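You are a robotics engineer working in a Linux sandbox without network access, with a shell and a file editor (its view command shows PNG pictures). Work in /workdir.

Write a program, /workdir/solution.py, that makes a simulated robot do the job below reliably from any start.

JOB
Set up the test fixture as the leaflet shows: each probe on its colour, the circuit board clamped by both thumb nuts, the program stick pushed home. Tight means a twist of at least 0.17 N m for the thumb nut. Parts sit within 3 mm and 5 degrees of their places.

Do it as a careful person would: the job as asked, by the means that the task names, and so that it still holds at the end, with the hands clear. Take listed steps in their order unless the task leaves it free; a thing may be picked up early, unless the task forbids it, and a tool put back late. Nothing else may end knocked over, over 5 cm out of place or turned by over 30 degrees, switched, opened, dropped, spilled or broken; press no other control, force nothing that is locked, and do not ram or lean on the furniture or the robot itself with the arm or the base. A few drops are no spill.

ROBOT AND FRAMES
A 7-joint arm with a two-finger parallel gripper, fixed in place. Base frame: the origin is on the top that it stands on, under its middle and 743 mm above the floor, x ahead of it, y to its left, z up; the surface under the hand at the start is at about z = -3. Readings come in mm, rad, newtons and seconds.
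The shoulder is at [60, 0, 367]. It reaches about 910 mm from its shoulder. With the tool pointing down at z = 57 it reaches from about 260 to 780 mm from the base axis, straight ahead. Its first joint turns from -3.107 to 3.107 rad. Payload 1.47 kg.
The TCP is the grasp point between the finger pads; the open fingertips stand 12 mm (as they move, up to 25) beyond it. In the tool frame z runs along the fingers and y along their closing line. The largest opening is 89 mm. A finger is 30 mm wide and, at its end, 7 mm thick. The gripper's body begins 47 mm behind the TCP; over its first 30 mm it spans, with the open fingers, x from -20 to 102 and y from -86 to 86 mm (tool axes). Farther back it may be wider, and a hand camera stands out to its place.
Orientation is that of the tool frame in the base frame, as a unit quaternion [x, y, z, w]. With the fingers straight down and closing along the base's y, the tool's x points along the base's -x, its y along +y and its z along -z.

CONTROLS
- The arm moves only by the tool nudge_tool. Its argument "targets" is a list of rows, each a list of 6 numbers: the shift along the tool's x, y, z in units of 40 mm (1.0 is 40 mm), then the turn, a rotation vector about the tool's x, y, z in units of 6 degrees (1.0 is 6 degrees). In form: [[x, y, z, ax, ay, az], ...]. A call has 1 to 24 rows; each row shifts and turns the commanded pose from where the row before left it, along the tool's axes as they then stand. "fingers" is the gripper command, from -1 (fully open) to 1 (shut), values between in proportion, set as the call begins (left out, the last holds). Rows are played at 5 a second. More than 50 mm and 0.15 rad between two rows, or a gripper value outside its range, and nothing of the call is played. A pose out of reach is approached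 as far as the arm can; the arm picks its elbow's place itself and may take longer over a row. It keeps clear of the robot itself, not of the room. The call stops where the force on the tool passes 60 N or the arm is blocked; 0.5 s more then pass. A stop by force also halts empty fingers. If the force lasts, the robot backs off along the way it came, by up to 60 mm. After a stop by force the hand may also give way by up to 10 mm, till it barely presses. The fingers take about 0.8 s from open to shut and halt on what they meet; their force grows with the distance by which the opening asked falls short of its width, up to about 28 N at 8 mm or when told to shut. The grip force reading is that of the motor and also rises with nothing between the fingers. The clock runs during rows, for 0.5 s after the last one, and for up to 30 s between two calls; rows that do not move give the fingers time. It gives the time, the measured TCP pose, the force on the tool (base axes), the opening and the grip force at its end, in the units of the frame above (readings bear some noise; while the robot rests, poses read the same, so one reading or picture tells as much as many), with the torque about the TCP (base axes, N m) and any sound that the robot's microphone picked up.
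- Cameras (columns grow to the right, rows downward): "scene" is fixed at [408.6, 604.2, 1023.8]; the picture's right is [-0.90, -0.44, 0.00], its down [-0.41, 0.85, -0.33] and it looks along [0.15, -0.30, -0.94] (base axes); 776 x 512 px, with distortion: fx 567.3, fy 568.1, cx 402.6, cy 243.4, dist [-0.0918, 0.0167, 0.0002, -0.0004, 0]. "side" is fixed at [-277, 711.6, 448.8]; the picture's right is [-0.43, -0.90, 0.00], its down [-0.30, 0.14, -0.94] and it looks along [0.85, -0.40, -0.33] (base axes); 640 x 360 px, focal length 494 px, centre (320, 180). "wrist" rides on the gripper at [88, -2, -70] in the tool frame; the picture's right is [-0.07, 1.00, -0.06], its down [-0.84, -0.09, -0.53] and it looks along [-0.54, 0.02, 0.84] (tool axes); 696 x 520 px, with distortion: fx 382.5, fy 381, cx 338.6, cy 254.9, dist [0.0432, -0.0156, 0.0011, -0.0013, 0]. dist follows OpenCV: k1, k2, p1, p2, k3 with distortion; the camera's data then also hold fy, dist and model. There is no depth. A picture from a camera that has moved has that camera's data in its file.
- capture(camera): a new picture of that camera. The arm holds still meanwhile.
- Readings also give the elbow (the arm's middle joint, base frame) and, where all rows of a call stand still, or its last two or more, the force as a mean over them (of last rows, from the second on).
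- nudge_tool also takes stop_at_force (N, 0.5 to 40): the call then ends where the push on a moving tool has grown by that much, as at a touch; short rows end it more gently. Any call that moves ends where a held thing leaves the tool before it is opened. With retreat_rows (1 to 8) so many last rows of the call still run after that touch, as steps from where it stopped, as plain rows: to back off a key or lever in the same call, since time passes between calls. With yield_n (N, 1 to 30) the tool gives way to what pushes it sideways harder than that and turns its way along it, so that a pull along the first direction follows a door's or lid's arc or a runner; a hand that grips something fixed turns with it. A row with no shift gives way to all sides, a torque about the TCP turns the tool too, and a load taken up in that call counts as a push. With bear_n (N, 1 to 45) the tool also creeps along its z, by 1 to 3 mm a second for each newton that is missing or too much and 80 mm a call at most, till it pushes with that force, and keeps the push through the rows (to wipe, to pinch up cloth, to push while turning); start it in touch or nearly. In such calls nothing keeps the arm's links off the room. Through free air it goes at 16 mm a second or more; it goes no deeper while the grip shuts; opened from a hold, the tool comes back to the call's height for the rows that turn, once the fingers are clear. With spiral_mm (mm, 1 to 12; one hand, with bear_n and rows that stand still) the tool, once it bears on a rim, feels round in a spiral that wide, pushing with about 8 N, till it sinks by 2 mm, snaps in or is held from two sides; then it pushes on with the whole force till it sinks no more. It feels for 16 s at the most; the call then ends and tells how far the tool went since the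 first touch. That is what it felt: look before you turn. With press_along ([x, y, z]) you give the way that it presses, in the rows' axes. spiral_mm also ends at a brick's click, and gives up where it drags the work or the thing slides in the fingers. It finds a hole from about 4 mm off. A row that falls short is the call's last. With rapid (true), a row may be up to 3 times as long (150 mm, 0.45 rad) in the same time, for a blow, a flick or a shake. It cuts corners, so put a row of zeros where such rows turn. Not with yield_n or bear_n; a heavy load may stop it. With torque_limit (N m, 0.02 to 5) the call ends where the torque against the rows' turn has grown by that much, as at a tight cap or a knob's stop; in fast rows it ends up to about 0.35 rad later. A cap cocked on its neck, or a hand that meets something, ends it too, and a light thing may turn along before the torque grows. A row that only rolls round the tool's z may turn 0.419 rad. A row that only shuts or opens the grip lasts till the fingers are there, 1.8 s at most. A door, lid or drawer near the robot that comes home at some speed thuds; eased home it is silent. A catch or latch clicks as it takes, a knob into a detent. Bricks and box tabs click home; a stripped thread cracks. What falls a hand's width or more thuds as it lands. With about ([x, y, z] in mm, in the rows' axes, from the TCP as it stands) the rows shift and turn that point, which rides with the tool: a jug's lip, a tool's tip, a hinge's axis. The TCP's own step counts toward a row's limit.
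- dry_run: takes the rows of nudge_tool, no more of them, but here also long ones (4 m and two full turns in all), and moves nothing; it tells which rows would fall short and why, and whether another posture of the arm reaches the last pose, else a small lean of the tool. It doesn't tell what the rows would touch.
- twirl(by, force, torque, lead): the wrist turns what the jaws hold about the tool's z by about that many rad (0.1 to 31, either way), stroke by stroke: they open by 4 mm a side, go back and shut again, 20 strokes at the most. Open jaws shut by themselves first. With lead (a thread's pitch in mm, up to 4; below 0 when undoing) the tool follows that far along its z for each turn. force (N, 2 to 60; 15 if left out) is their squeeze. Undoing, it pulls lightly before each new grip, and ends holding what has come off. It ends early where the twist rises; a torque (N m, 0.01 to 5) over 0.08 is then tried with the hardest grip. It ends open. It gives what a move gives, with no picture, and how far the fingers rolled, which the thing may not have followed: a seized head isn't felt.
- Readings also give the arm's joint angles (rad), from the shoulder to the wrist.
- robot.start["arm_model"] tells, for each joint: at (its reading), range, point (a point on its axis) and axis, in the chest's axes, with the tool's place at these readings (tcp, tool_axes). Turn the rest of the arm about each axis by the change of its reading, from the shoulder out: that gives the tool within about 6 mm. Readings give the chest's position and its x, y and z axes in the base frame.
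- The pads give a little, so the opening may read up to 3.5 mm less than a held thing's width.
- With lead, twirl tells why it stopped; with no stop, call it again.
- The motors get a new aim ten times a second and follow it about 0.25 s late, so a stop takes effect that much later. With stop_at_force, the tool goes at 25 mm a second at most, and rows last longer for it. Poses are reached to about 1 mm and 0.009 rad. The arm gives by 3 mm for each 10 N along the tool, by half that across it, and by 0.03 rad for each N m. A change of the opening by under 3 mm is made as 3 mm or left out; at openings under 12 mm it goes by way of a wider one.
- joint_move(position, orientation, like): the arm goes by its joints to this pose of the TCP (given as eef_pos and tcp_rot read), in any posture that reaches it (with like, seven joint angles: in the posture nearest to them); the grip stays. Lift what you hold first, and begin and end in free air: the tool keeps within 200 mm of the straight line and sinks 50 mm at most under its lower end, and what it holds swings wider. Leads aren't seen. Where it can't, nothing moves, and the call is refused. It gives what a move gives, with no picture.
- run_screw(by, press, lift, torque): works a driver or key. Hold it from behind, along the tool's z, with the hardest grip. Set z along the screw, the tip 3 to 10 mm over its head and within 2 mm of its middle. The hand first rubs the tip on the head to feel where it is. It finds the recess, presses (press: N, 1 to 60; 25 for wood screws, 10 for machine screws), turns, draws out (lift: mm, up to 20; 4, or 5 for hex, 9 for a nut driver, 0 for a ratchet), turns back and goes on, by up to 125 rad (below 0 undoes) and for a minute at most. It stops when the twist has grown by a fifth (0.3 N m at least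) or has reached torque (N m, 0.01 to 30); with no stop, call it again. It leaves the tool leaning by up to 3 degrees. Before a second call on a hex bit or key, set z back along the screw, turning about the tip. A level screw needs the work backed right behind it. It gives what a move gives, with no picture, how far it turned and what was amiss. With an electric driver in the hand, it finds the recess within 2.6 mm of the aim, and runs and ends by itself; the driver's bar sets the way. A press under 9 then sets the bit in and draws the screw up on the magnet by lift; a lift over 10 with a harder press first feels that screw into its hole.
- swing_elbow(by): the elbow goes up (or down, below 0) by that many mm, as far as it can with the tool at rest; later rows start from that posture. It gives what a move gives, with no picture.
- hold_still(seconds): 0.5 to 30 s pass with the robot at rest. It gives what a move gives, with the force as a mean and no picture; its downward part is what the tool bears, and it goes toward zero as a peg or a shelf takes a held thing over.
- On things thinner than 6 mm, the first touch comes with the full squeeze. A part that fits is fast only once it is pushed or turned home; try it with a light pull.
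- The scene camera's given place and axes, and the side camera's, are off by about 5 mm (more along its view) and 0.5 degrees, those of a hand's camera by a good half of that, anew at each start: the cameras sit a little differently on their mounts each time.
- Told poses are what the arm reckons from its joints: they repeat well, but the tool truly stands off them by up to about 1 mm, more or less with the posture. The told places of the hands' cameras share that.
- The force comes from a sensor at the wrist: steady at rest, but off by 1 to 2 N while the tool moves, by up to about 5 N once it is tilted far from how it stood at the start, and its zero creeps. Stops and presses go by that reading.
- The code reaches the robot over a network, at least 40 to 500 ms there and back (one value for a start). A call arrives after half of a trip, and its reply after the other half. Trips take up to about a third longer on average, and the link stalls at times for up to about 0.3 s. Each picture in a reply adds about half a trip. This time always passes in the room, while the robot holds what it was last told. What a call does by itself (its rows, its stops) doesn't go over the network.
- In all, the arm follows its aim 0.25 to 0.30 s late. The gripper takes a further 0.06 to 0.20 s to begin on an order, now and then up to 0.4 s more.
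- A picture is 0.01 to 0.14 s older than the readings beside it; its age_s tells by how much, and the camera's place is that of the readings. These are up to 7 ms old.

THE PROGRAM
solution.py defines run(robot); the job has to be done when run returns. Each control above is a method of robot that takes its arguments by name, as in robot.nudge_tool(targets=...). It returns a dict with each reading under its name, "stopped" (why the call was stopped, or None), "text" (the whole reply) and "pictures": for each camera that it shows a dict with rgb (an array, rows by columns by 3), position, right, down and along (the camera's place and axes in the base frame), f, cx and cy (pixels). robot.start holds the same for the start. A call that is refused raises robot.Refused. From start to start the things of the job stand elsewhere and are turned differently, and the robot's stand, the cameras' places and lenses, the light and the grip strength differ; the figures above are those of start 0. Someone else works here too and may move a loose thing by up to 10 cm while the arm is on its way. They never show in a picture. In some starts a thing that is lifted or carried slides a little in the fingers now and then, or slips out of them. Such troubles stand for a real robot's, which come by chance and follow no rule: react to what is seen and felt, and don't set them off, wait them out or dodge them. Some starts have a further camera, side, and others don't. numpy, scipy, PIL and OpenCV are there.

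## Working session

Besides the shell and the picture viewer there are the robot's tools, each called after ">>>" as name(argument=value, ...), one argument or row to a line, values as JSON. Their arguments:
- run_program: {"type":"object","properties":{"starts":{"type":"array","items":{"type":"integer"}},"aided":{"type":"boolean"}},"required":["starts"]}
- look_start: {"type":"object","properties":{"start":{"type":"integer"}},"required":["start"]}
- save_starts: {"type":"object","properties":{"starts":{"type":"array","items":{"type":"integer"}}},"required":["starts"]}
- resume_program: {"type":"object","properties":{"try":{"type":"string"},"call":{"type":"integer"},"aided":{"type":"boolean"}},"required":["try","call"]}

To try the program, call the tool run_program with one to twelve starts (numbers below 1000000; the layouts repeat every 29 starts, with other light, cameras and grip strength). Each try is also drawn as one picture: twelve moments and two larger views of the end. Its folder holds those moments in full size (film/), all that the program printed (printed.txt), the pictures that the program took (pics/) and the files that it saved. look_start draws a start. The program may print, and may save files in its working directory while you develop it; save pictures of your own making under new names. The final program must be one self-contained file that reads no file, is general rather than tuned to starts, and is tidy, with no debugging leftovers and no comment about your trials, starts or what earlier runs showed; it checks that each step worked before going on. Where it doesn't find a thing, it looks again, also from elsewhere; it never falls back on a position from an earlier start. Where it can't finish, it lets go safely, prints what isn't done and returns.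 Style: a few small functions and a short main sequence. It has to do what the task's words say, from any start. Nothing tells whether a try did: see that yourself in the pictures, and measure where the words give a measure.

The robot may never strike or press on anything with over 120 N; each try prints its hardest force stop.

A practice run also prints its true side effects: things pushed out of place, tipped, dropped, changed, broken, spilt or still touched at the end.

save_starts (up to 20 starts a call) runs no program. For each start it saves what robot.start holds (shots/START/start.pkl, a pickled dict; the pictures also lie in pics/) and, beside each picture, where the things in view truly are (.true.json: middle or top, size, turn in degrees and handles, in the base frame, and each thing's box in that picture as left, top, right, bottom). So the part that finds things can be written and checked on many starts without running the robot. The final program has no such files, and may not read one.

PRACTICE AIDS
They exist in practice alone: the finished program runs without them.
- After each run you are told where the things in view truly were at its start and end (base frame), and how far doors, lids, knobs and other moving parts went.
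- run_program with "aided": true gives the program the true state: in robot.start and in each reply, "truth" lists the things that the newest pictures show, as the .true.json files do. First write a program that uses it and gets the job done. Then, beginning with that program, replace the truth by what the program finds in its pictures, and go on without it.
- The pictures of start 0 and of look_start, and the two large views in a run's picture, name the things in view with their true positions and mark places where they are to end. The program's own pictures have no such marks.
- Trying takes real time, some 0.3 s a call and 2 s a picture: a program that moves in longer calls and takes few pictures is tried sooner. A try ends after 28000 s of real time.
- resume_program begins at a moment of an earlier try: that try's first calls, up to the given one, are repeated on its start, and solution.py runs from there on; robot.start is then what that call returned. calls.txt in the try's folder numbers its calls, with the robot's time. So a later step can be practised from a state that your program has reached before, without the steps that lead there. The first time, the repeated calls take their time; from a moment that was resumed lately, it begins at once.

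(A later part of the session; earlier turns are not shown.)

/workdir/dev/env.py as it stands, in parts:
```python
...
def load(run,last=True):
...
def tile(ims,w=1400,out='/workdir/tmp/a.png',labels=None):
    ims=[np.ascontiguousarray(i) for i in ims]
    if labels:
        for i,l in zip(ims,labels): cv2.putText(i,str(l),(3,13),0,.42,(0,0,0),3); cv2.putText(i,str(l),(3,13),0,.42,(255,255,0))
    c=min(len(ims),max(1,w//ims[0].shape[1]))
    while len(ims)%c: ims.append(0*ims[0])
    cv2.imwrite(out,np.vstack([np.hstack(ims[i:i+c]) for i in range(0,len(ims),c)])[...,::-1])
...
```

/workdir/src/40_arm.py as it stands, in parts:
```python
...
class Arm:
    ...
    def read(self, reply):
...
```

```bash
cd /workdir && cat src/55_find.py src/58_choose.py src/60_work.py dev/exp6.py dev/hook.py dev/env.py
```

```text
# ---------------------------------------------------------------- finding the parts

def likeness(kind, views, place, others):
    """How well the colour and the edges on all sides bear out a part at a pose, up to 1."""
    body = kind.shape.body
    inner = carry(place, body.centre + 0.8 * (body.skin(min(body.size[:2]) / 6) - body.centre))
    votes, found, counts = [], np.zeros(6), np.zeros(6)
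    for view in views:
        pixels = view.project(inner)
        votes += list(tinted(sample(view.smooth, pixels[None]), kind.colour)[0, sample(view.open_area, pixels) > 0])
        points, normals = view.outline(kind.shape, place, others)
        if len(points):
            around = (points - body.centre) / body.size @ place[:3, :3].T
            sides = (np.degrees(np.arctan2(around[:, 1], around[:, 0])) // 60).astype(int) % 6
            strengths = (sample(view.field, view.project(carry(place, points))) * doubled(normals)).sum(1)
            found, counts = found + np.bincount(sides, strengths, 6), counts + np.bincount(sides, None, 6)
    edges = np.sqrt(np.maximum(found, 0) * counts).sum() ** 2 / max(counts.sum(), 15) ** 2
    return edges * min(1, sum(votes) / (0.3 * len(votes) + 1))


def clashes(kind, place, others):
    """Whether a part at this pose would have its middle in another body."""
    centre = carry(place, kind.shape.body.centre)
    half = np.ptp(carry(place, kind.shape.body.corners)[:, 2]) / 2 * UP
    return any(solid.hides(carry(inv(at), [centre - 0.5 * half]), carry(inv(at), centre + 1.2 * half))[0]
               for shape, at in others for solid in shape.solids)


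def resting(kind, turn):
    """The pose of a part that is turned this way and rests on a floor at the origin."""
    return shifted(turn, -np.r_[carry(turn, kind.shape.body.centre)[:2], carry(turn, kind.shape.corners)[:, 2].min()])


def lies(kind):
    """The poses in which a part rests over a floor at height 0, and the floors, most usual first."""
    floors = (MAT, TABLE, RACK, 0)
    if not kind.lows:
        return [(pose(), MAT)]
    if kind in (PLATE, BOARD):
        return [(pose(12 * UP), MAT)] + [(pose(), floor) for floor in floors]
    turns = {BRIDGE: [pose(), pose(roll=90)], STICK: [pose(tilt=90), pose(roll=90)]}.get(kind, [pose(), pose(tilt=90)])
    sunk = [(pose(), RACK), (pose(), 0)] if kind.shape.corners[:, 2].min() < 0 else []
    return sunk[:1] + [(resting(kind, turn), floor) for floor in floors for turn in turns] + sunk[1:]


class Survey:
    """Several views of the bench, laid over one another to find what stands on it."""

    def __init__(self, chart, views):
        self.chart, self.views, self.levels = chart, views, {}

    def edges(self, height):
        height = 2 * round(height / 2)
        if height not in self.levels:
            self.levels[height] = self.chart.edges(self.views, height)
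        return self.levels[height]

    def share(self, colour, height):
        """For each cell, the share of the views that show this colour there."""
        layers = [self.chart.layer(view, tinted(view.smooth, colour).astype(np.uint8), height) for view in self.views]
        return sum(shown * valid for shown, valid in layers) / np.maximum(sum(valid for _, valid in layers), 1)

    def guesses(self, kind, lie, floor, allowed, count):
        """Poses at which a part's outline from above best matches the edges."""
        points, tangents = kind.shape.edges(carry(inv(lie), 300 * UP))
        points, tangents = carry(lie, points), tangents @ lie[:3, :3].T
        level = floor + np.percentile(points[:, 2], 60)
        headings = [0] if kind.symmetry > 2 and lean_of(lie) < 1 else np.arange(0, 360, 150 / abs(points[:, :2]).max())
        score, turn = self.chart.match(self.edges(level), points, tangents, headings)
        colour = cv2.blur(self.share(kind.colour, level), (int(0.8 * kind.width),) * 2)
        score = score * np.minimum(1, colour / 0.3) * allowed
        peaks = np.argwhere((score == ndimage.maximum_filter(score, 13)) & (score > 0.13))
        for row, column in sorted(peaks, key=lambda cell: -score[tuple(cell)])[:count]:
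            yield self.chart.frame @ pose([*self.chart.cells[row, column], floor], turn[row, column]) @ lie

    def find(self, kind, count, floors, others):
        """The poses of up to `count` parts of a kind, apart from the things already known."""
        found = []
        for lie, floor in lies(kind):
            allowed = ndimage.maximum_filter(abs(floors - floor) < 2.5, 60 if kind in (PLATE, BOARD) else 20)
            for guess in self.guesses(kind, lie, floor, allowed, count + 3):
                views = sorted(self.views, key=lambda view: norm(view.project(guess[:3, 3]) - view.centre))[:4]
                place, _ = search(kind.shape, views, guess, [1, 1, 0, 0, 0, 2], others=others, rounds=2, tries=150)
                place, _ = fit(kind.shape, views, place, [2, 2, 0, 0, 0, 3], others=others)
                centre = carry(place, kind.shape.body.centre)
                if not clashes(kind, place, others):
                    found.append((likeness(kind, views, place, others), place, centre))
            found.sort(key=lambda entry: -entry[0])
            found = [entry for rank, entry in enumerate(found)
                     if all(norm(entry[2] - better[2]) > 1.1 * kind.width for better in found[:rank])]
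            if sum(score > 0.42 for score, _, _ in found) >= count:
                break
        self.last = found
        return [place for score, place, _ in found[:count] if score > 0.2]

    def mat(self):
        """The pose of the mat, from its green patch."""
        green = ndimage.binary_opening(self.share(MAT_GREEN, MAT) > 0.5, iterations=5)
        place, _ = max(self.patches(green), key=lambda patch: patch[1].prod())
        place, _ = search(MAT_SLAB, self.views, place, [4, 4, 0, 0, 0, 0.5])
        return fit(MAT_SLAB, self.views, place, [2, 2, 0, 0, 0, 0.5])[0]

    def leaflet(self):
        """The pose of the leaflet's foot, the first long edge behind the mat, or None."""
        points = np.c_[np.arange(-205, 206, 3), np.zeros((137, 2))]
        score, turn = self.chart.match(self.edges(TABLE), points, unit(points * 0 + [1, 0, 0]), np.arange(-20, 20, 0.4))
        score[self.chart.cells[..., 1] < 104] = 0
        row = np.argmax(score.max(1) > 0.75 * score.max())
        cell = np.unravel_index(score[:row + 8].argmax(), score.shape)
        self.last = score.max()
        return self.chart.frame @ pose([*self.chart.cells[cell], TABLE], turn[cell]) if score.max() > 0.2 else None

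    def clutter(self, mat, known):
        """Low things on the mat that are none of the known ones, such as the rests under the boards."""
        free = ndimage.binary_erosion(self.chart.heights([(MAT_SLAB, mat)]) > TABLE, iterations=8)
        free &= ndimage.maximum_filter(self.chart.heights(known), 3) < MAT + 3
        patches = self.patches(ndimage.binary_opening(free & (self.share(MAT_GREEN, RACK - 2) < 0.2), np.ones((4, 4))))
        return [(Shape([Solid(rectangle(*size), MAT, RACK - 2)]), place) for place, size in patches if size[0] < 70]

    def patches(self, mask):
        """The pose and the size (long side first) of a rectangle round each patch of a mask."""
        for contour in cv2.findContours(mask.astype(np.uint8), cv2.RETR_EXTERNAL, cv2.CHAIN_APPROX_SIMPLE)[0]:
            middle, size, angle = cv2.minAreaRect(contour)
            yield (self.chart.frame @ pose([*(self.chart.low + middle), 0], angle + 90 * (size[1] > size[0])),
                   np.sort(size)[::-1] + 1)


@dataclass(eq=False)
class Part:
    kind: Kind
    place: np.ndarray


KIT = {PLATE: 1, BOARD: 1, BRIDGE: 1, STICK: 1, NUT: 2, RED: 2, YELLOW: 2, BLUE: 2, SLEEVE: 2, PIN: 2}


class Bench:
    """What stands where: the fixture, the parts on it and off it, and the things round them."""

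    def __init__(self, fixture, surveys=0):
        self.fixture, self.chart = fixture, Chart(fixture, (-430, -270), (430, 210))
        self.loose, self.mounted, self.furniture, self.clutter = [], [], [], []
        self.leaflets = [fixture @ pose([x, 105, TABLE]) for x in (-220, 220)]
        self.surveys, self.views = surveys, []

    def bodies(self, *without):
        """The shapes and poses of all that may hide a part."""
        return (self.furniture + [(FIXTURE, self.fixture)]
                + [(kind.shape, self.fixture @ seat) for kind, seat in self.mounted]
                + [(part.kind.shape, part.place) for part in self.loose if part not in without])

    def terrain(self, *without):
        around = [(STAND, np.eye(4))] + [(LEAFLET, place) for place in self.leaflets]
        return Terrain(self.chart.frame, self.bodies(*without) + self.clutter + around)

    def update(self, views):
        """Finds everything that is not yet on the fixture anew."""
        survey, self.views = Survey(self.chart, views), views
        self.loose, self.furniture = [], self.furniture[:1] or [(MAT_SLAB, survey.mat())]
        if len(self.leaflets) > 1 and (leaflet := survey.leaflet()) is not None:
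            self.leaflets = [leaflet]
        for kind in (PEG_RACK, HOLDER):
            floors = self.chart.heights(self.bodies())
            self.furniture += [(kind.shape, place) for place in survey.find(kind, 1, floors, self.bodies())]
        floors = self.chart.heights(self.bodies() + [(LEAFLET, place) for place in self.leaflets])
        for kind, count in KIT.items():
            count -= sum(kind is other for other, _ in self.mounted)
            if count:
                self.loose += [Part(kind, place) for place in survey.find(kind, count, floors, self.bodies())]
        self.clutter = survey.clutter(self.furniture[0][1], self.bodies())


# ---------------------------------------------------------------- choosing the next move

def clearings(bench, *without):
    """The middles of the roomiest free patches of the mat within easy reach."""
    chart = bench.chart
    room = ndimage.distance_transform_edt(abs(chart.heights(bench.bodies(*without) + bench.clutter) - MAT) < 2)
    reach = norm(chart.cells - carry(inv(chart.frame), SHOULDER)[:2], axis=2)
    merit = np.minimum(room, 35 + room / 4) - np.maximum(abs(reach - 440) - 70, 0) / 5
    for _ in range(3):
        cell = chart.cells[np.unravel_index(merit.argmax(), merit.shape)]
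        merit[norm(chart.cells - cell, axis=2) < 70] = -np.inf
        yield carry(chart.frame, [*cell, MAT])


def resting_places(bench, part):
    """Poses in which a part can be left on the mat for a while."""
    kind = part.kind
    stands = bool(kind.shape.corners[:, 2].min() == 0)
    turns = [pose(heading=heading) for heading in range(0, 360 // kind.symmetry, 30)] * stands
    if not stands or (kind.reversible and abs(part.place[2, 2]) < 0.7):
        turns += [pose(heading=heading, tilt=90) for heading in range(0, 360 // (1 + kind.reversible), 30)]
    places = [shifted(resting(kind, turn), spot) for spot in clearings(bench, part) for turn in turns]
    skin = np.vstack([solid.skin(5) for solid in kind.shape.solids])
    return [place for place, depth in zip(places, bench.terrain(part).depth(np.array(places), skin, 5)) if depth < 1]


def detour(arm, bench, part, goal):
    """A plan that puts a part where it is easier to take to its goal, with the cost of both moves, or None."""
    terrain = bench.terrain(part)
    onward = [(min([plan.cost for plan in plans(Part(part.kind, place), [goal], terrain, part.kind is NUT)] + [np.inf]),
               place) for place in resting_places(bench, part)]
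    options = [replace(plan, cost=plan.cost + cost + 2, final=False)
               for cost, place in sorted(onward, key=lambda pair: pair[0])[:8]
               if np.isfinite(cost) and (plan := best_plan(arm, bench, [part], [place]))]
    return min(options, key=lambda plan: plan.cost, default=None)


def clearing_away(arm, bench, part, goal):
    """A plan that moves a neighbour out of a part's way, or None."""
    def distance(other):
        return norm(carry(other.place, other.kind.shape.body.skin(10)) - part.place[:3, 3], axis=1).min()

    for other in sorted((other for other in bench.loose if other is not part), key=distance)[:2]:
        freed = best_plan(arm, bench, [part], [goal], without=[other])
        if freed and (plan := best_plan(arm, bench, [other], resting_places(bench, other))):
            return replace(plan, cost=plan.cost + freed.cost + 8, final=False)
    return None


def choose(arm, bench, kind, goal):
    """The best next move toward having a part of this kind at the goal."""
    parts = [part for part in bench.loose if part.kind is kind]
    options = [best_plan(arm, bench, parts, [goal], kind is NUT)]
    for planner, bearable in ((detour, 11), (clearing_away, 20)):
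        if not any(plan and plan.cost < bearable for plan in options):
            options += [planner(arm, bench, part, goal) for part in parts]
    if not any(options):
        raise Lost(f"no {kind.name} was found that the hand can take")
    return min(filter(None, options), key=lambda plan: plan.cost)


# ---------------------------------------------------------------- taking and putting

def sights(arm, terrain, tool, spot, size, ray=(0, -0.28)):
    """Two pictures with the hand turned as for its work: from off to one side, then from over it."""
    points = carried_points(arm)
    aside = [aimed(arm, tool, spot, distance + 0.4 * size, ray) for distance in (135, 160, 190, 230)]
    views = []
    with suppress(Setback):
        travel(arm, terrain, next((at for at in aside if terrain.depth(at, points, 8) < -8), aside[-1]))
        views.append(arm.look())
    travel(arm, terrain, shifted(tool, 25 * UP))
    return views + [arm.look()]


def locate(kind, views, guess, others):
    """A part's exact pose near a guess, and how well the pictures bear it out."""
    spin = 0 if kind.symmetry > 2 and abs(guess[2, 2]) > 0.9 else 3
    found = []
    for shift, lean in ((2, 0), (2, 4), (6, 12)):
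        place, _ = search(kind.shape, views, guess, [shift, shift, shift / 2, lean, lean, spin * shift / 2],
                          others=others, rounds=4 + lean // 4)
        place, _ = fit(kind.shape, views, place, [2, 2, 1, lean / 2, lean / 2, spin], others=others)
        found.append((place, likeness(kind, views, place, others) - 0.025 * len(found)))
        if found[-1][1] > 0.45 and lean:
            break
    return max(found, key=lambda pair: pair[1])


def locate_fixture(arm, bench, views):
    """Brings the fixture's pose up to date, since it is not fastened down."""
    def others(view):
        return [(kind.shape, bench.fixture @ seat) for kind, seat in bench.mounted]

    place, _ = search(FIXTURE, views, bench.fixture, [1.5, 1.5, 0.5, 0, 0, 0.7], others=others(0))
    place, score = fit(FIXTURE, views, place, [2, 2, 0.7, 0, 0, 1], others=others(0))
    note("fixture", untwist(inv(bench.fixture) @ place)[[0, 1, 2, 5]], score)
    if score < 0.3:
        raise Lost("the fixture is not where it was")
    bench.fixture = place


def take(arm, bench, plan):
    """Looks closely at a part, grips it and lifts it clear."""
    part, kind = plan.part, plan.part.kind
    arm.open_to(kind.width + 30)
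    views = sights(arm, bench.terrain(), part.place @ plan.grip, carry(part.place, kind.shape.body.centre),
                   max(kind.shape.body.size))
    place, score = locate(kind, views, part.place, bench.bodies(part))
    change = untwist(inv(part.place) @ place)
    note("seen", change, score)
    if score < 0.28:
        raise Lost(f"the {kind.name} is not where it was seen")
    part.place = place
    if norm(change[:3]) > 4 or norm(change[3:]) > 10:
        raise Setback(f"the {kind.name} lies otherwise than planned for")
    arm.open_to(plan.opening)
    approach(arm, place @ plan.grip)
    arm.open_to(0)
    note("grip", arm.width, arm.force)
    if not -3.5 < arm.width - kind.width < 1.5:
        arm.open_to(plan.opening)
        raise Setback(f"the jaws did not close on the {kind.name}")
    bench.loose.remove(part)
    arm.load, arm.held = kind, twist(untwist(inv(arm.tool) @ place @ plan.grip) * [1, 0, 1, 0, 1, 0]) @ inv(plan.grip)
    arm.rise(16, 4)


def check_hold(arm, view):
    """Makes sure that the part is still in the fingers, and finds how it sits there now."""
    kind, expected = arm.load, view.tool @ arm.held
    if arm.width < kind.width - 4:
        arm.load = None
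        raise Lost(f"the {kind.name} slipped out of the fingers")
    view = view.bare()
    place, score = fit(kind.shape, [view], expected, [0.2, 0.2, 0.2, 0.2, 0.4, 0.2], view.tool)
    slid, _ = search(kind.shape, [view], expected, [3, 0.2, 4, 0.2, 6, 0.2], view.tool, rounds=6)
    slid, slid_score = fit(kind.shape, [view], slid, [1, 0.2, 1, 0.2, 3, 0.2], view.tool)
    note("hold", (inv(view.tool) @ (place - expected))[:3, 3], untwist(inv(expected) @ place)[3:], score,
         (inv(view.tool) @ (slid - expected))[:3, 3], untwist(inv(expected) @ slid)[3:], slid_score)
    arm.held = inv(view.tool) @ (slid if slid_score > score + 0.06 else place)


def lower(arm, tool, entry, short):
    """Lowers the held part over its guides, feeling for them if it is held up."""
    approach(arm, shifted(tool, (max(entry, short) + 3) * UP))
    stopped = arm.go(shifted(tool, max(entry - 4, short) * UP), 1.0, stop_at_force=8)
    for _ in range(3):
        stopped = stopped or arm.go(shifted(tool, (short or -2) * UP), 1.8, stop_at_force=8)
        note("down", (arm.tool - tool)[:3, 3], bool(stopped), arm.force)
        if arm.tool[2, 3] - tool[2, 3] < short + 1.8:
            return
        arm.follow([arm.aim] * 4, bear_n=8, spiral_mm=2.5, press_along=(-arm.aim[2, :3]).tolist())
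        note("spiral", (arm.tool - tool)[:3, 3], arm.reply["stopped"])
        tool, stopped = shifted(tool, (arm.tool - tool)[:3, 3] * [1, 1, 0]), None
    raise Setback(f"the {arm.load.name} did not go in")


def let_go(arm):
    arm.open_to(arm.load.width + GAPS[-1][0])
    arm.load = None


def put_aside(arm, bench, goal):
    """Sets the held part down on the mat."""
    kind, terrain = arm.load, bench.terrain()
    travel(arm, terrain, goal @ inv(arm.held))
    check_hold(arm, arm.look())
    tool = goal @ inv(arm.held)
    approach(arm, shifted(tool, 6 * UP))
    arm.go(shifted(tool, -1.5 * UP), 1.0, stop_at_force=4)
    let_go(arm)
    bench.loose.append(Part(kind, goal))


def bring(arm, bench, goal):
    """Carries the held part over its place on the fixture and lowers it there."""
    kind, seat = arm.load, inv(bench.fixture) @ goal
    tool = goal @ inv(arm.held)
    beside = (0.5 * np.sign(tool[:3, 1] @ bench.fixture[:3, 1]), -0.1) if kind.symmetry < 3 and kind is not STICK else (0, -0.2)
    views = sights(arm, bench.terrain(), tool, carry(bench.fixture, [0, -15, 0]), 130, beside)
    check_hold(arm, views[-1])
    locate_fixture(arm, bench, views)
    tool = bench.fixture @ seat @ inv(arm.held)
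    cost, short = placings(kind, tool[None], bench.terrain())
    note("place", cost, short)
    lower(arm, tool, kind.entry, short[0])


def confirm(arm, bench, kind, seat):
    """Draws the hand back and checks by sight that the part sits in its place."""
    part = Part(kind, bench.fixture @ seat)
    bench.loose.append(part)
    terrain, tool = bench.terrain(), arm.tool
    arm.go(terrain.above(arm.aim, carried_points(arm)), 6)
    arm.open_to(OPEN)
    views = sights(arm, terrain, tool, part.place[:3, 3], max(kind.shape.body.size))
    place, score = locate(kind, views, part.place, bench.bodies(part))
    error = untwist(inv(part.place) @ place)
    note("confirm", error, score)
    bench.loose.remove(part)
    if score < 0.25 or norm(error[:3]) > 2.5 or norm(error[3:]) > 5:
        raise Lost(f"the {kind.name} does not sit in its place")
    bench.mounted.append((kind, seat))


STEPS=[(k,pose([*RINGS[i],0])) for k,ii in ((RED,(0,4)),(YELLOW,(1,5)),(BLUE,(2,3))) for i in ii]+[(PIN,pose([*a,0])) for a in PIN_HOLES]+[(SLEEVE,pose([*a,0])) for a in STUDS]+[(PLATE,pose(14*UP)),(BOARD,pose(19*UP)),(BRIDGE,pose(20.6*UP))]
def run(robot):
    arm=Arm(robot); bench=explore(arm); S=[]
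    try:
      for kind,seat in STEPS:
        S.append(_state(arm,bench))
        for k in range(4):
          try:
            plan=choose(arm,bench,kind,bench.fixture@seat); note('==',kind.name,plan.cost,plan.final,arm.reply['clock'])
            take(arm,bench,plan)
            if not plan.final: put_aside(arm,bench,plan.goal); continue
            bring(arm,bench,plan.goal); let_go(arm); confirm(arm,bench,kind,seat); break
          except Setback as e:
            note('!!',e)
            if arm.load or k==3: raise
            if isinstance(e,Lost):
                travel(arm,bench.terrain(),arm.tool); arm.open_to(OPEN); bench.update(survey(arm,bench))
      arm.read(robot.hold_still(seconds=.5)); S.append(_state(arm,bench))
    except Setback as e: print('STOP',e)
    finally: _pk.dump(S,open('states.pkl','wb'))

# ---- development hooks
import pickle as _pk, time as _tm
np.set_printoptions(precision=2,suppress=True,linewidth=200)
_LOG=[]
_vi=View.__init__
def _vinit(self,picture,correction=np.eye(4),mount=None,width=0.0,white=(1,1,1)):
    _vi(self,picture,correction,mount,width,white); self.n=len(_LOG)
    import sys; f=sys._getframe(1); names=[]
    while f and len(names)<4: names.append(f.f_code.co_name); f=f.f_back
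    _LOG.append(dict(pic=picture,correction=correction,mount=mount,width=width,white=white,tag='<'.join(n for n in names[1:] if n[0] not in '<_')))
View.__init__=_vinit
_run=run
def run(robot):
    t=_tm.time(); c=_tm.process_time()
    class Tap:
        def __getattr__(s,k): return getattr(robot,k)
        def capture(s,**k):
            o=robot.capture(**k); o['pictures'][k['camera']]['truth']=o.get('truth'); return o
    try: _run(Tap())
    finally:
        _pk.dump(_LOG,open('shots.pkl','wb')); print('real',round(_tm.time()-t),'cpu',round(_tm.process_time()-c))
_OUT=open('log.txt','w')
def note(*a):
    f=lambda x: '%.2f'%x if isinstance(x,(float,np.floating)) else '('+' '.join('%g'%(round(float(v),1)+0) for v in x)+')' if isinstance(x,np.ndarray) else str(x)
    print(('\n[%d]'%len(_LOG) if a[0] in ('==','!!') else ' |'),*map(f,a),file=_OUT,flush=True,end='')
_KN={k.name:k for k in [*KIT,PEG_RACK,HOLDER]}
def _state(arm,b):
    return dict(F=b.fixture,frame=b.chart.frame,loose=[(p.kind.name,p.place) for p in b.loose],mounted=[(k.name,s) for k,s in b.mounted],furn=[p for _,p in b.furniture],leaf=b.leaflets,clutter=[(c.body.size,p) for c,p in b.clutter],
        arm={k:getattr(arm,k) for k in ('aim','held','correction','white','mounts','mount')},load=arm.load and arm.load.name,clock=arm.reply['clock'],chain=arm.chain.__dict__)
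def _restore(robot,d):
    b=Bench(d['frame'],1); b.fixture=d['F']; b.loose=[Part(_KN[n],p) for n,p in d['loose']]; b.mounted=[(_KN[n],p) for n,p in d['mounted']]
    b.furniture=list(zip([MAT_SLAB,PEG_RACK.shape,HOLDER.shape],d['furn'])); b.leaflets=d['leaf']; b.clutter=[(Shape([Solid(rectangle(*z[:2]),MAT,RACK-2)]),p) for z,p in d['clutter']]
    arm=Arm.__new__(Arm); arm.robot=robot; arm.chain=Chain.__new__(Chain); arm.chain.__dict__=d['chain']; arm.__dict__.update(d['arm']); arm.load=_KN.get(d['load'])
    if robot: arm.read(robot.start)
    return arm,b
import glob,pickle,sys,time
for f in sorted(glob.glob('/workdir/src/*.py')): exec(compile(open(f).read(),f,'exec'))
np.set_printoptions(precision=2,suppress=True,linewidth=200)
def load(run,last=True):
    run=glob.glob(f'/workdir/runs/{run}')[0]
    L=pickle.load(open(run+'/shots.pkl','rb'))
    class Lazy:
        def __len__(s): return len(L)
        def __getitem__(s,i):
            if isinstance(i,slice): return [s[k] for k in range(len(L))[i]]
            d=L[i]; W=[x for x in L if x['mount'] is not None][-1]
            v=View(d['pic'],W['correction'] if d['mount'] is not None else np.eye(4),W['mount'] if d['mount'] is not None else None,d['width'],W.get('white',(1,1,1))); v.tag=d['tag']; v.n=i; v.log=d; return v
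    z=Lazy(); z.L=L; z.dir=run
    if 'white' not in L[-1]: [x for x in L if x['mount'] is not None][-1]['white']=colour_cast(z[2])
    return z
def draw(view,items,k=1,box=None,gamma=1):
    im=view.rgb
    x0,y0=0,0
    if box is not None:
        c=view.project(items[0][1][:3,3]) if np.isscalar(box) else None
        x0,y0,x1,y1=(int(np.clip(c[0]-box,0,696-2*box)),int(np.clip(c[1]-box,0,520-2*box)),0,0) if c is not None else box
        if c is not None: x1,y1=x0+2*box,y0+2*box
        im=im[y0:y1,x0:x1]
    im=cv2.resize((255*(im/255)**gamma).astype(np.uint8),None,fx=k,fy=k,interpolation=cv2.INTER_CUBIC)
    for sh,T in items:
        p,n=view.outline(sh,T)
        if len(p):
            for q in (view.project(carry(T,p))-[x0,y0]+.5)*k-.5: cv2.circle(im,(int(round(q[0])),int(round(q[1]))),1 if k>1.5 else 0,(255,0,255),-1)
    return im
def tile(ims,w=1400,out='/workdir/tmp/a.png',labels=None):
    ims=[np.ascontiguousarray(i) for i in ims]
    if labels:
        for i,l in zip(ims,labels): cv2.putText(i,str(l),(3,13),0,.42,(0,0,0),3); cv2.putText(i,str(l),(3,13),0,.42,(255,255,0))
    c=min(len(ims),max(1,w//ims[0].shape[1]))
    while len(ims)%c: ims.append(0*ims[0])
    cv2.imwrite(out,np.vstack([np.hstack(ims[i:i+c]) for i in range(0,len(ims),c)])[...,::-1])
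def note(*a): pass
```

>>> run_program(
  starts=[4,22],
  aided=true,
)

```text
start 4: the program crashed; ended at 442 s after 264 calls; force stops 0; side effects: probe on the floor; picture: runs/012_start4/film.png
truly, at the start (base frame, mm): red probe middle [713.0, 190.0, 22.0], turned -52.0 degrees; yellow probe middle [803.0, 254.0, 21.0], turned 126.0 degrees; blue probe middle [718.0, 240.0, 22.0], turned 174.0 degrees; blue probe middle [675.0, 266.0, 21.0], turned 113.0 degrees; red probe middle [667.0, 195.0, 22.0], turned -75.0 degrees; yellow probe middle [759.0, 186.0, 22.0], turned -54.0 degrees; locating pin middle [804.0, 181.0, 26.0], turned 142.0 degrees; locating pin middle [763.0, 236.0, 26.0], turned -165.0 degrees; spacer sleeve middle [591.0, 267.0, 11.0], turned 11.0 degrees; spacer sleeve middle [368.0, 72.0, 11.0], turned -90.0 degrees; carrier plate middle [727.0, 52.0, 19.0], turned -170.0 degrees; circuit board middle [263.0, 83.0, 23.0], turned 51.0 degrees; clamp bridge middle [302.0, 205.0, 17.0], turned 157.0 degrees; thumb nut middle [472.0, 294.0, 12.0], turned 95.0 degrees; thumb nut middle [425.0, 281.0, 12.0], turned -15.0 degrees; program stick middle [295.0, 311.0, 10.0], turned -24.0 degrees
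truly, at the end (base frame, mm): red probe middle [517.0, 71.0, 32.0], turned -63.0 degrees; yellow probe middle [463.0, 106.0, 32.0], turned -106.0 degrees; blue probe middle [559.0, 180.0, 10.0], turned -108.0 degrees; blue probe middle [700.0, 729.0, -742.0], turned 31.0 degrees; red probe middle [491.0, 103.0, 32.0], turned -81.0 degrees; yellow probe middle [489.0, 74.0, 32.0], turned -175.0 degrees; locating pin middle [804.0, 181.0, 26.0], turned 142.0 degrees; locating pin middle [763.0, 236.0, 26.0], turned -165.0 degrees; spacer sleeve middle [591.0, 267.0, 11.0], turned 11.0 degrees; spacer sleeve middle [368.0, 72.0, 11.0], turned -90.0 degrees; carrier plate middle [727.0, 53.0, 19.0], turned -170.0 degrees; circuit board middle [263.0, 83.0, 23.0], turned 51.0 degrees; clamp bridge middle [302.0, 205.0, 17.0], turned 157.0 degrees; thumb nut middle [472.0, 294.0, 12.0], turned 95.0 degrees; thumb nut middle [425.0, 281.0, 12.0], turned -15.0 degrees; program stick middle [295.0, 311.0, 10.0], turned -24.0 degrees
real 452 cpu 78
Traceback (most recent call last):
  File "solution.py", line 1388, in run
    try: _run(Tap())
         ~~~~^^^^^^^
  File "solution.py", line 1360, in run
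    bring(arm,bench,plan.goal); let_go(arm); confirm(arm,bench,kind,seat); break
    ~~~~~^^^^^^^^^^^^^^^^^^^^^
  File "solution.py", line 1324, in bring
    check_hold(arm, views[-1])
    ~~~~~~~~~~^^^^^^^^^^^^^^^^
  File "solution.py", line 1274, in check_hold
    if arm.width < kind.width - 4:
                   ^^^^^^^^^^
AttributeError: 'NoneType' object has no attribute 'width'

start 22: the program ran to its end; ended at 884 s after 640 calls; force stops 0; side effects: none; picture: runs/012_start22/film.png
truly, at the start (base frame, mm): red probe middle [688.0, 324.0, 29.0], turned 163.0 degrees; yellow probe middle [734.0, 325.0, 29.0], turned -74.0 degrees; blue probe middle [782.0, 254.0, 29.0], turned 35.0 degrees; blue probe middle [734.0, 275.0, 29.0], turned -40.0 degrees; red probe middle [642.0, 273.0, 29.0], turned -145.0 degrees; yellow probe middle [642.0, 323.0, 29.0], turned -74.0 degrees; locating pin middle [693.0, 250.0, 31.0], turned 54.0 degrees; locating pin middle [780.0, 325.0, 33.0], turned -172.0 degrees; spacer sleeve middle [434.0, 40.0, 8.0], turned -16.0 degrees; spacer sleeve middle [305.0, 193.0, 19.0], turned 111.0 degrees; carrier plate middle [714.0, 136.0, 26.0], turned -158.0 degrees; circuit board middle [261.0, 114.0, 30.0], turned 168.0 degrees; clamp bridge middle [354.0, 264.0, 25.0], turned -93.0 degrees; thumb nut middle [423.0, 332.0, 19.0], turned 167.0 degrees; thumb nut middle [276.0, 334.0, 19.0], turned 22.0 degrees; program stick middle [241.0, 302.0, 36.0], turned -174.0 degrees
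truly, at the end (base frame, mm): red probe middle [479.0, 163.0, 39.0], turned 160.0 degrees; yellow probe middle [451.0, 162.0, 39.0], turned 138.0 degrees; blue probe middle [506.0, 163.0, 39.0], turned 34.0 degrees; blue probe middle [451.0, 132.0, 39.0], turned -48.0 degrees; red probe middle [507.0, 133.0, 39.0], turned -144.0 degrees; yellow probe middle [479.0, 133.0, 39.0], turned -82.0 degrees; locating pin middle [527.0, 167.0, 43.0], turned 104.0 degrees; locating pin middle [433.0, 138.0, 43.0], turned -31.0 degrees; spacer sleeve middle [411.0, 147.0, 43.0], turned 14.0 degrees; spacer sleeve middle [546.0, 149.0, 43.0], turned 49.0 degrees; carrier plate middle [479.0, 147.0, 52.0], turned -179.0 degrees; circuit board middle [479.0, 147.0, 61.0], turned -179.0 degrees; clamp bridge middle [479.0, 148.0, 69.0], turned -179.0 degrees; thumb nut middle [423.0, 332.0, 19.0], turned 167.0 degrees; thumb nut middle [276.0, 334.0, 19.0], turned 22.0 degrees; program stick middle [241.0, 302.0, 36.0], turned -174.0 degrees
real 1023 cpu 139
```

```bash
cd /workdir && cat runs/012_start4/log.txt; echo; echo; cat runs/012_start22/log.txt
```

```text
[18] == red probe 1.06 True 73.90 | seen (0.1 -0.1 0.2 0 0 0) 0.60 | grip 12.00 (0.3 0.2 0.4) | hold (-0.1 0.2 0.1) (0.2 -0.5 0) 0.40 (-1.3 0.3 1.3) (0.4 -1.1 0.1) 0.42 | fixture (0 -0.1 0 0) 0.64 | place (0) (0) | down (0.3 -0.7 0.2) False (-1.7 -0.7 5.3) | confirm (-0.2 0.7 -0.5 0 0 0) 0.52
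[24] == red probe 1.06 True 155.10 | seen (0.1 -0.2 0.1 0 0 0) 0.61 | grip 12.00 (0.5 -0.1 0) | hold (0 0.1 0.1) (0.1 -0.3 0) 0.36 (-0.9 0.2 1.2) (0.3 -1 0.2) 0.40 | fixture (-0.1 0 0.1 0) 0.66 | place (0) (0) | down (0 0 9.7) True (-0.1 -0.3 0.3) | spiral (-0.2 0.7 -0.2) None | down (-0.1 -0.3 -0.3) False (-2.6 -10.1 14.2) | confirm (0.6 -0.1 -0.9 0 0 0) 0.52
[30] == yellow probe 3.13 True 222.10 | seen (0.1 -0.1 0.1 0 0 0) 0.55 | grip 12.00 (0.4 -0.3 0.4) | hold (-0.2 0.1 -0.1) (0.1 0.1 0) 0.42 (-3.6 0 3.5) (-1.2 -2.9 0.4) 0.43 | fixture (-0.1 -0.6 0 0) 0.65 | place (0.1) (0) | down (0.1 0.1 -0.1) False (-0.9 -0.2 3.9) | confirm (0.1 0.2 -0.4 0 0 0) 0.55
[36] == yellow probe 4.21 True 277.70 | seen (0 0 -0.9 8.8 0.2 -0.2) 0.63 | grip 12.00 (0.1 -0.1 -0.1) | hold (-0.1 0 -0.1) (0 0.2 0) 0.44 (-2.2 0 1.8) (-0.3 1.5 0) 0.43 | fixture (0.1 0.2 -0.1 0) 0.71 | place (0.8) (0) | down (0.4 -0.1 0.2) False (-1.3 -0.2 5.7) | confirm (0 0.5 1.1 0 0 0) 0.62
[42] == blue probe 1.76 True 336.20 | seen (-0.1 -4.9 0.3 0 0 0) 0.00
[44] !! the blue probe is not where it was seen
[52] == blue probe 10.70 True 386.30 | seen (0.1 0.2 -0.6 0 0 0) 0.61 | grip 12.00 (0.5 -0.2 -0.1) | SLIP the held thing left the tool; the commanded pose is now the measured one (581.3 171.6 107.6)


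[18] == red probe 1.07 True 57.80 | seen (0.7 0.6 -0.9 0 0 0) 0.61 | grip 11.60 (-0.7 0 0.4) | hold (-0.2 -0.2 -0.2) (0.1 -0.2 0) 0.41 (-1.8 -0.3 1.4) (-0.5 1.5 -0.1) 0.41 | fixture (-0.1 -0.1 0.3 0) 0.68 | place (0) (0) | down (-0.4 -0.2 9.1) True (-0.5 0 0.3) | spiral (-1.2 -0.8 -1) stopped in row 4: it sank and bears again, or is held from two sides; the commanded pose is now the measured one | down (0.7 0.3 -1) False (-0.4 -0.2 3.2) | confirm (-0.2 0.1 -0.3 0 0 0) 0.52
[24] == red probe 1.82 True 126.80 | seen (0.2 0.1 0 0 0 0) 0.63 | grip 11.60 (-0.6 0.1 0.1) | hold (-0.1 -0.2 0) (0.1 -0.2 0) 0.37 (-0.3 -0.2 0.2) (-0.1 -0.5 0.2) 0.38 | fixture (0 0.3 -0.1 0.1) 0.68 | place (0) (0) | down (0.2 -0.2 -0.2) False (-2.7 -0.9 5.5) | confirm (-0.3 -0.1 -0.2 0 0 0) 0.54
[30] == yellow probe 1.76 True 166.40 | seen (0.2 0.2 0 0 0 0) 0.65 | grip 11.60 (-0.6 0.3 0.3) | hold (-0.1 -0.1 -0.1) (0.2 -0.3 0) 0.38 (-0.1 -0.3 -0.2) (0.2 -1.1 0.2) 0.39 | fixture (-0.1 -0.1 0.1 0) 0.69 | place (0.7) (0) | down (0.1 0 -0.3) False (-2.5 -0.7 5.7) | confirm (-0.1 -0.1 -0.6 0 0 0) 0.57
[36] == yellow probe 3.52 True 202.50 | seen (0.4 0.3 0.2 0 0 0) 0.61 | grip 11.90 (-0.4 -0.1 0.4) | hold (-0.2 -0.2 -0.1) (0 0.3 0) 0.40 (-2.1 -0.4 2.1) (-0.5 -2.6 0.3) 0.43 | fixture (0.2 0.2 -0.2 0) 0.63 | place (0) (0) | down (0.6 -0.1 0.2) False (-2.9 -1.2 5.9) | confirm (-0.5 0 0.2 0 0 0) 0.56
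[42] == blue probe 3.40 True 245.00 | seen (-0.2 0.2 0.5 0 0 0) 0.66 | grip 11.90 (-0.3 -0.1 0.5) | hold (0.1 -0.2 0.1) (0.1 -0.3 0) 0.43 (-0.8 -0.4 1.1) (0 -0.6 -0.1) 0.44 | fixture (-0.3 -0.2 0.1 -0.1) 0.69 | place (2.2) (0) | down (0.3 0 0.2) False (-1.1 -0.5 4.7) | confirm (0 -0.1 0.3 0 0 0) 0.59
[48] == blue probe 3.76 True 281.10 | seen (-0.1 -0.1 -0.2 -7.1 0 0.1) 0.59 | grip 11.60 (-0.4 0 0.4) | hold (0 -0.1 0) (0.1 0 0) 0.39 (0 -0.3 -0.1) (0.3 -0.2 -0.1) 0.39 | fixture (0.1 0 0.1 0) 0.68 | place (0.7) (0) | down (0.3 0.1 0) False (-1.1 -0.2 3.6) | confirm (0 -0.3 -0.6 0 0 0) 0.54
[54] == locating pin 4.93 True 322.10 | seen (-0.2 0.1 -1.5 0 0 0) 0.47 | grip 11.90 (-0.2 -0.1 0) | hold (0 -0.3 0.1) (0.2 -0.1 0) 0.53 (-2.6 -0.5 2.6) (-0.8 2.7 0.2) 0.54 | fixture (0.1 0.2 -0.4 0.1) 0.63 | place (2.3) (0) | down (0.4 0.1 0.5) False (-2.3 -0.5 5.1) | confirm (-0.4 0 0.1 0 0 0) 0.58
[60] == locating pin 7.91 True 364.60 | seen (0 0 0.1 0 0 0) 0.67 | grip 11.60 (-0.5 -0.1 0.4) | hold (-0.1 -0.4 -0.1) (0.1 -0.3 0) 0.74 (-4.5 -0.4 3.7) (0.8 -0.9 0.4) 0.84 | fixture (0.3 -0.3 0.2 0) 0.71 | place (3.7) (0) | down (0.5 -0.7 -2.1) False (-0.5 -0.2 -0.9) | confirm (-0.2 0.4 0.8 0 0 0) 0.64
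[66] == spacer sleeve 1.72 True 413.40 | seen (-0.3 -0.2 0.1 0 0 0) 0.82 | grip 17.60 (-0.6 0 -0.1) | hold (0 -0.2 0.1) (0 0.2 0) 0.31 (-3.4 -0.4 2.9) (0.9 -1.8 -0.3) 0.45 | fixture (-0.4 0.3 0.3 0.1) 0.62 | place (0.8) (0) | down (1.2 0.6 54.2) True (-0.4 -0.7 -0.4) | spiral (-2.7 0.8 41.8) stopped in row 4: it sank and bears again, or is held from two sides; the commanded pose is now the measured one | down (0 0 41.8) True (-0.1 0.2 0.6) | spiral (0.1 0 36.1) stopped in row 4: it sank and bears again, or is held from two sides; the commanded pose is now the measured one | down (0.2 0 0.4) False (2.1 0 0.6) | confirm (-0.2 0 -0.6 0 0 0) 0.73
[72] == spacer sleeve 22.21 False 480.00 | seen (-0.5 0.1 -0.1 1.8 0 0) 0.47 | grip 16.70 (-0.3 -0.3 -0.2) | hold (0 -0.2 -0.1) (0 0.1 0) 0.36 (-2.8 -0.3 1.9) (0.1 -2.4 0.2) 0.69
[75] == spacer sleeve 15.14 True 522.50 | seen (-1.5 0.3 -3 -0.3 0 0) 0.67 | grip 16.70 (-0.7 -1.1 1.8) | hold (0.2 0 0.3) (0 -0.8 0) 0.65 (-5 -0.2 5) (-0.3 -1.6 0.2) 0.79 | fixture (-0.5 0 -0.3 0) 0.63 | place (9.4) (9.4) | down (0.4 0 56.9) True (0 0.3 0.6) | spiral (-0.4 0.6 56.6) None | down (-0.7 0.4 56.9) True (-0.2 -0.2 0.6) | spiral (-5.3 0 -1.2) stopped in row 4: it sank and bears again, or is held from two sides; the commanded pose is now the measured one | down (0.1 0.4 9.5) False (0 -0.4 -0.2) | confirm (13.5 -2.7 -0.5 0 1.6 0.2) 0.65
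[81] !! the spacer sleeve does not sit in its place
[89] == spacer sleeve 2.48 True 642.70 | seen (-0.3 0.5 0.3 0 0 0) 0.71 | grip 17.30 (-0.2 -0.6 -0.2) | hold (0.2 -0.1 0.3) (0.1 -0.1 0) 0.42 (-3.2 -0.4 3.1) (-0.4 -2 -0.2) 0.54 | fixture (0.4 -0.1 -0.2 0) 0.68 | place (6.3) (0) | down (0.8 0.3 54.9) True (-0.4 -0.5 0.1) | spiral (-2.2 0.9 -3) stopped in row 4: it sank and bears again, or is held from two sides; the commanded pose is now the measured one | down (0.2 0.1 -2.5) False (-0.5 0 -0.3) | confirm (-0.3 -0.6 -0.3 0 0 0) 0.73
[95] == carrier plate 0.77 True 714.60 | seen (0.3 0.1 0 0 0 0) 0.80 | grip 55.60 (-0.2 -0.4 -0.2) | hold (0.2 -0.3 0.1) (-0.1 0.1 0) 0.71 (0.2 -0.3 0.1) (-0.1 0.1 0) 0.71 | fixture (0 0 0.5 -0.1) 0.71 | place (0.7) (0) | down (0.7 -0.6 -0.4) False (-2.2 -0.6 4.9) | confirm (-0.7 0.4 -0.4 0 0 -0.1) 0.75
[101] == circuit board 2.95 True 754.40 | seen (-0.1 0.1 0.1 0 0 0.1) 0.59 | grip 51.60 (-0.7 4.3 1.2) | hold (0.3 -0.3 -0.3) (0.1 -0.4 -0.4) 0.48 (0.1 -0.5 0.5) (0.1 -1.1 0.2) 0.60 | fixture (-0.3 0.2 -0.1 0) 0.66 | place (2) (2.5) | down (-0.3 -0.5 2.1) False (-0.1 -0.6 -0.8) | confirm (-0.3 0.1 -0.3 0 0 -0.2) 0.69
[107] == clamp bridge 0.16 True 793.90 | seen (-5 5.9 0.7 0 0 0) 0.22
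[109] !! the clamp bridge is not where it was seen
[117] == clamp bridge 0.17 True 829.50 | seen (0.3 -0.2 -0.3 0 0 0) 0.73 | grip 23.50 (-0.4 -0.3 -0.1) | hold (-0.2 -0.2 -0.1) (0.1 -0.1 0) 0.65 (0.6 -0.1 -1.4) (0.3 0.9 0.1) 0.68 | fixture (0.3 -0.4 0 0) 0.60 | place (0) (0) | down (-0.1 0.2 -0.5) False (-0.9 -0.8 2.4) | confirm (-0.2 -0.3 -0.5 0 0 0) 0.70
```

View /workdir/runs/012_start22/film.png

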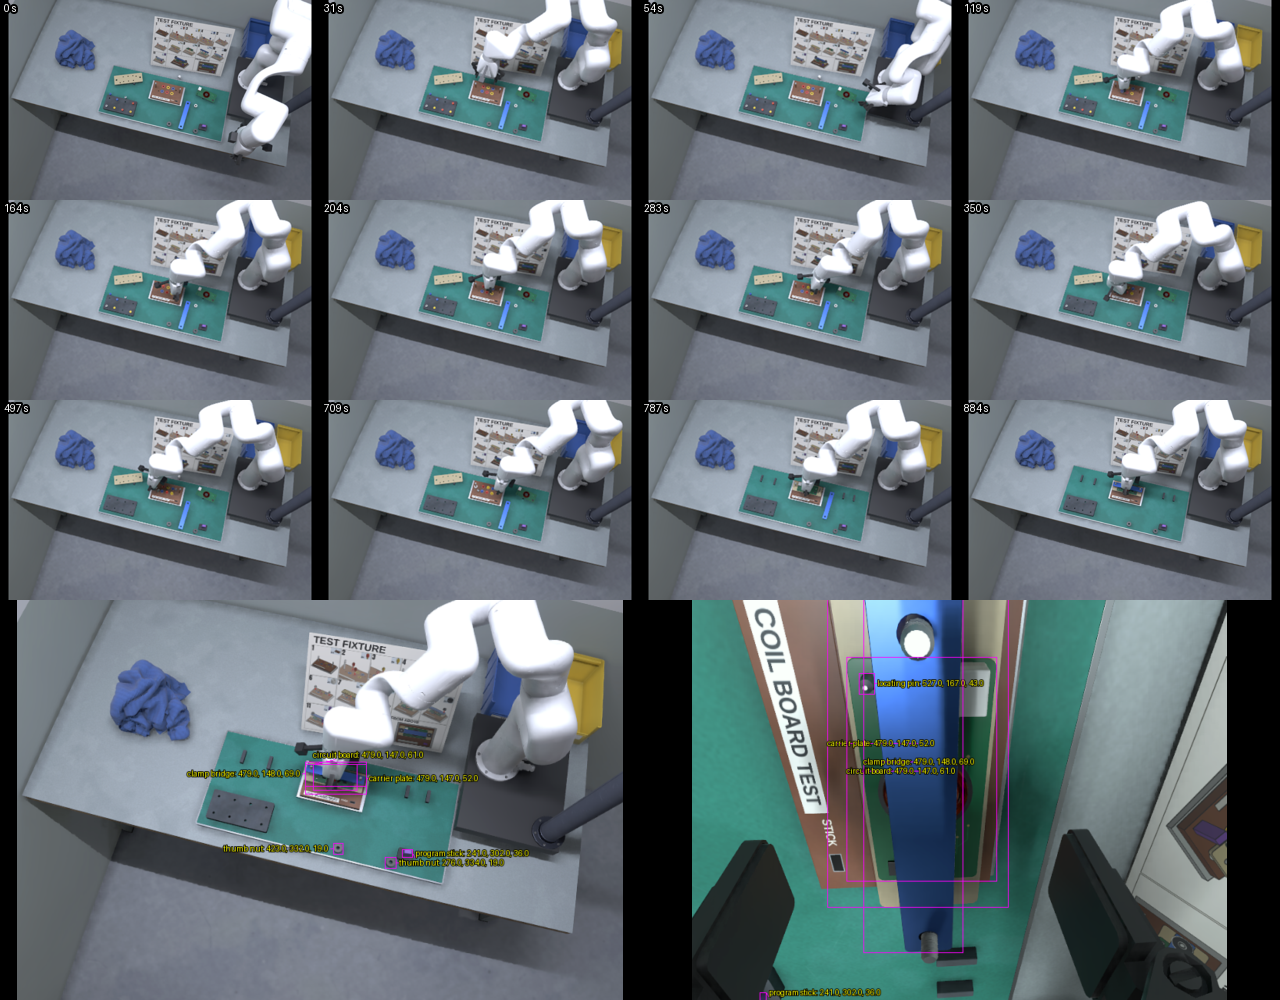

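```bash
cd /workdir && cat > tmp/t1.py <<'E'
exec(open('dev/env.py').read())
z=load('012_start4')
print(z.L[20]['pic']['truth'] if not isinstance(z.L[20]['pic']['truth'],dict) else {k:(v[:2] if isinstance(v,list) else v) for k,v in z.L[20]['pic']['truth'].items()})
E
python tmp/t1.py | cut -c1-1500; sed -n 205,235p runs/012_start4/calls.txt | cut -c1-200
```

```text
[{'name': 'red probe', 'centre': [454.0, 114.0, 122.0], 'size': [12.0, 12.0, 31.0], 'yaw': -63.0, 'tilt': 0, 'foot_top_z': [106.0, 137.0]}, {'name': 'yellow probe', 'centre': [803.0, 254.0, 21.0], 'size': [12.0, 12.0, 31.0], 'yaw': 126.0, 'tilt': 6, 'foot_top_z': [5.0, 38.0]}, {'name': 'blue probe', 'centre': [718.0, 240.0, 22.0], 'size': [12.0, 12.0, 31.0], 'yaw': 174.0, 'tilt': 0, 'foot_top_z': [6.0, 37.0]}, {'name': 'blue probe', 'centre': [675.0, 266.0, 21.0], 'size': [12.0, 12.0, 31.0], 'yaw': 113.0, 'tilt': 5, 'foot_top_z': [5.0, 38.0]}, {'name': 'red probe', 'centre': [667.0, 195.0, 22.0], 'size': [12.0, 12.0, 31.0], 'yaw': -75.0, 'tilt': 0, 'foot_top_z': [6.0, 37.0]}, {'name': 'yellow probe', 'centre': [759.0, 186.0, 22.0], 'size': [12.0, 12.0, 31.0], 'yaw': -54.0, 'tilt': 0, 'foot_top_z': [6.0, 37.0]}, {'name': 'locating pin', 'centre': [804.0, 181.0, 26.0], 'size': [12.0, 12.0, 39.0], 'yaw': 142.0, 'tilt': 0, 'foot_top_z': [6.0, 45.0]}, {'name': 'locating pin', 'centre': [763.0, 236.0, 26.0], 'size': [12.0, 12.0, 39.0], 'yaw': -165.0, 'tilt': 0, 'foot_top_z': [6.0, 45.0]}, {'name': 'spacer sleeve', 'centre': [591.0, 267.0, 11.0], 'size': [18.0, 18.0, 14.0], 'yaw': 11.0, 'tilt': 0, 'foot_top_z': [4.0, 18.0]}, {'name': 'spacer sleeve', 'centre': [368.0, 72.0, 11.0], 'size': [18.0, 18.0, 14.0], 'yaw': -90.0, 'tilt': 0, 'foot_top_z': [4.0, 18.0]}, {'name': 'carrier plate', 'centre': [727.0, 52.0, 19.0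], 'size': [162.0, 56.0, 5.0], 'yaw': -170.0, 'tilt': 0, 'foot_top_z':
205 331.8 s hold_still
206 332.1 s capture
207 333.8 s joint_move
208 334.9 s joint_move
209 336.2 s hold_still
210 336.5 s capture
211 338.7 s nudge_tool
212 340.2 s nudge_tool
213 342.5 s joint_move
214 345.4 s joint_move
215 346.7 s hold_still
216 347.0 s capture
217 348.6 s joint_move
218 349.9 s hold_still
219 350.2 s capture
220 351.7 s joint_move
221 353.3 s nudge_tool
222 355.4 s joint_move
223 357.2 s joint_move
224 358.6 s hold_still
225 358.8 s capture
226 360.8 s joint_move
227 362.1 s hold_still
228 362.4 s capture
229 364.1 s joint_move
230 365.4 s hold_still
231 365.8 s capture
232 367.8 s joint_move
233 369.1 s hold_still
234 369.4 s capture
235 371.3 s joint_move
```

```bash
cd /workdir && cat > tmp/t1.py <<'E'
exec(open('dev/env.py').read())
z=load('012_start4')
for i in range(36,len(z)):
    v=z[i]; T=z.L[i]['pic']['truth']
    print(i,v.tag,v.tool[:3,3].round(),[(t['centre'],t['tilt']) for t in T if t['name']=='blue probe'])
tile([cv2.resize(z[i].rgb,None,fx=.66,fy=.66,interpolation=cv2.INTER_AREA) for i in (36,42,43,48,49,50)],labels=(36,42,43,48,49,50))
E
python tmp/t1.py | cut -c1-200
```

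```text
36 sights<take<run [715. 242.  60.] [([718.0, 240.0, 22.0], 0), ([675.0, 268.0, 21.0], 10)]
37 sights<take<run [802. 254.  75.] [([718.0, 240.0, 22.0], 0), ([675.0, 268.0, 21.0], 10)]
38 sights<bring<run [556.  40. 113.] [([718.0, 240.0, 22.0], 0), ([675.0, 268.0, 21.0], 11)]
39 sights<bring<run [464. 106.  85.] [([718.0, 240.0, 22.0], 0), ([675.0, 268.0, 21.0], 11)]
40 sights<confirm<run [540.  33. 117.] [([718.0, 240.0, 22.0], 0), ([700.0, 729.0, -742.0], 90)]
41 sights<confirm<run [465. 105.  85.] [([718.0, 240.0, 22.0], 0), ([700.0, 729.0, -742.0], 90)]
42 sights<take<run [617. 257.  99.] [([718.0, 240.0, 22.0], 0), ([700.0, 729.0, -742.0], 90)]
43 sights<take<run [674. 266.  71.] [([718.0, 240.0, 22.0], 0), ([700.0, 729.0, -742.0], 90)]
44 overlook<survey<run [478.  96. 196.] [([718.0, 240.0, 22.0], 0), ([700.0, 729.0, -742.0], 90)]
45 overlook<survey<run [650. 103. 196.] [([718.0, 240.0, 22.0], 0), ([700.0, 729.0, -742.0], 90)]
46 overlook<survey<run [665. 258. 197.] [([718.0, 240.0, 22.0], 0), ([700.0, 729.0, -742.0], 90)]
47 overlook<survey<run [491. 293. 197.] [([718.0, 240.0, 22.0], 0), ([700.0, 729.0, -742.0], 90)]
48 overlook<survey<run [326. 296. 197.] [([718.0, 240.0, 22.0], 0), ([700.0, 729.0, -742.0], 90)]
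49 overlook<survey<run [168. 275. 197.] [([718.0, 240.0, 22.0], 0), ([700.0, 729.0, -742.0], 90)]
50 overlook<survey<run [125. 177. 191.] [([718.0, 240.0, 22.0], 0), ([700.0, 729.0, -742.0], 90)]
51 overlook<survey<run [315. 109. 201.] [([718.0, 240.0, 22.0], 0), ([700.0, 729.0, -742.0], 90)]
52 sights<take<run [654. 223.  93.] [([718.0, 240.0, 22.0], 0), ([700.0, 729.0, -742.0], 90)]
53 sights<take<run [715. 238.  74.] [([718.0, 240.0, 22.0], 0), ([700.0, 729.0, -742.0], 90)]
54 sights<bring<run [458.  76.  84.] [([559.0, 180.0, 10.0], 90), ([700.0, 729.0, -742.0], 90)]
```

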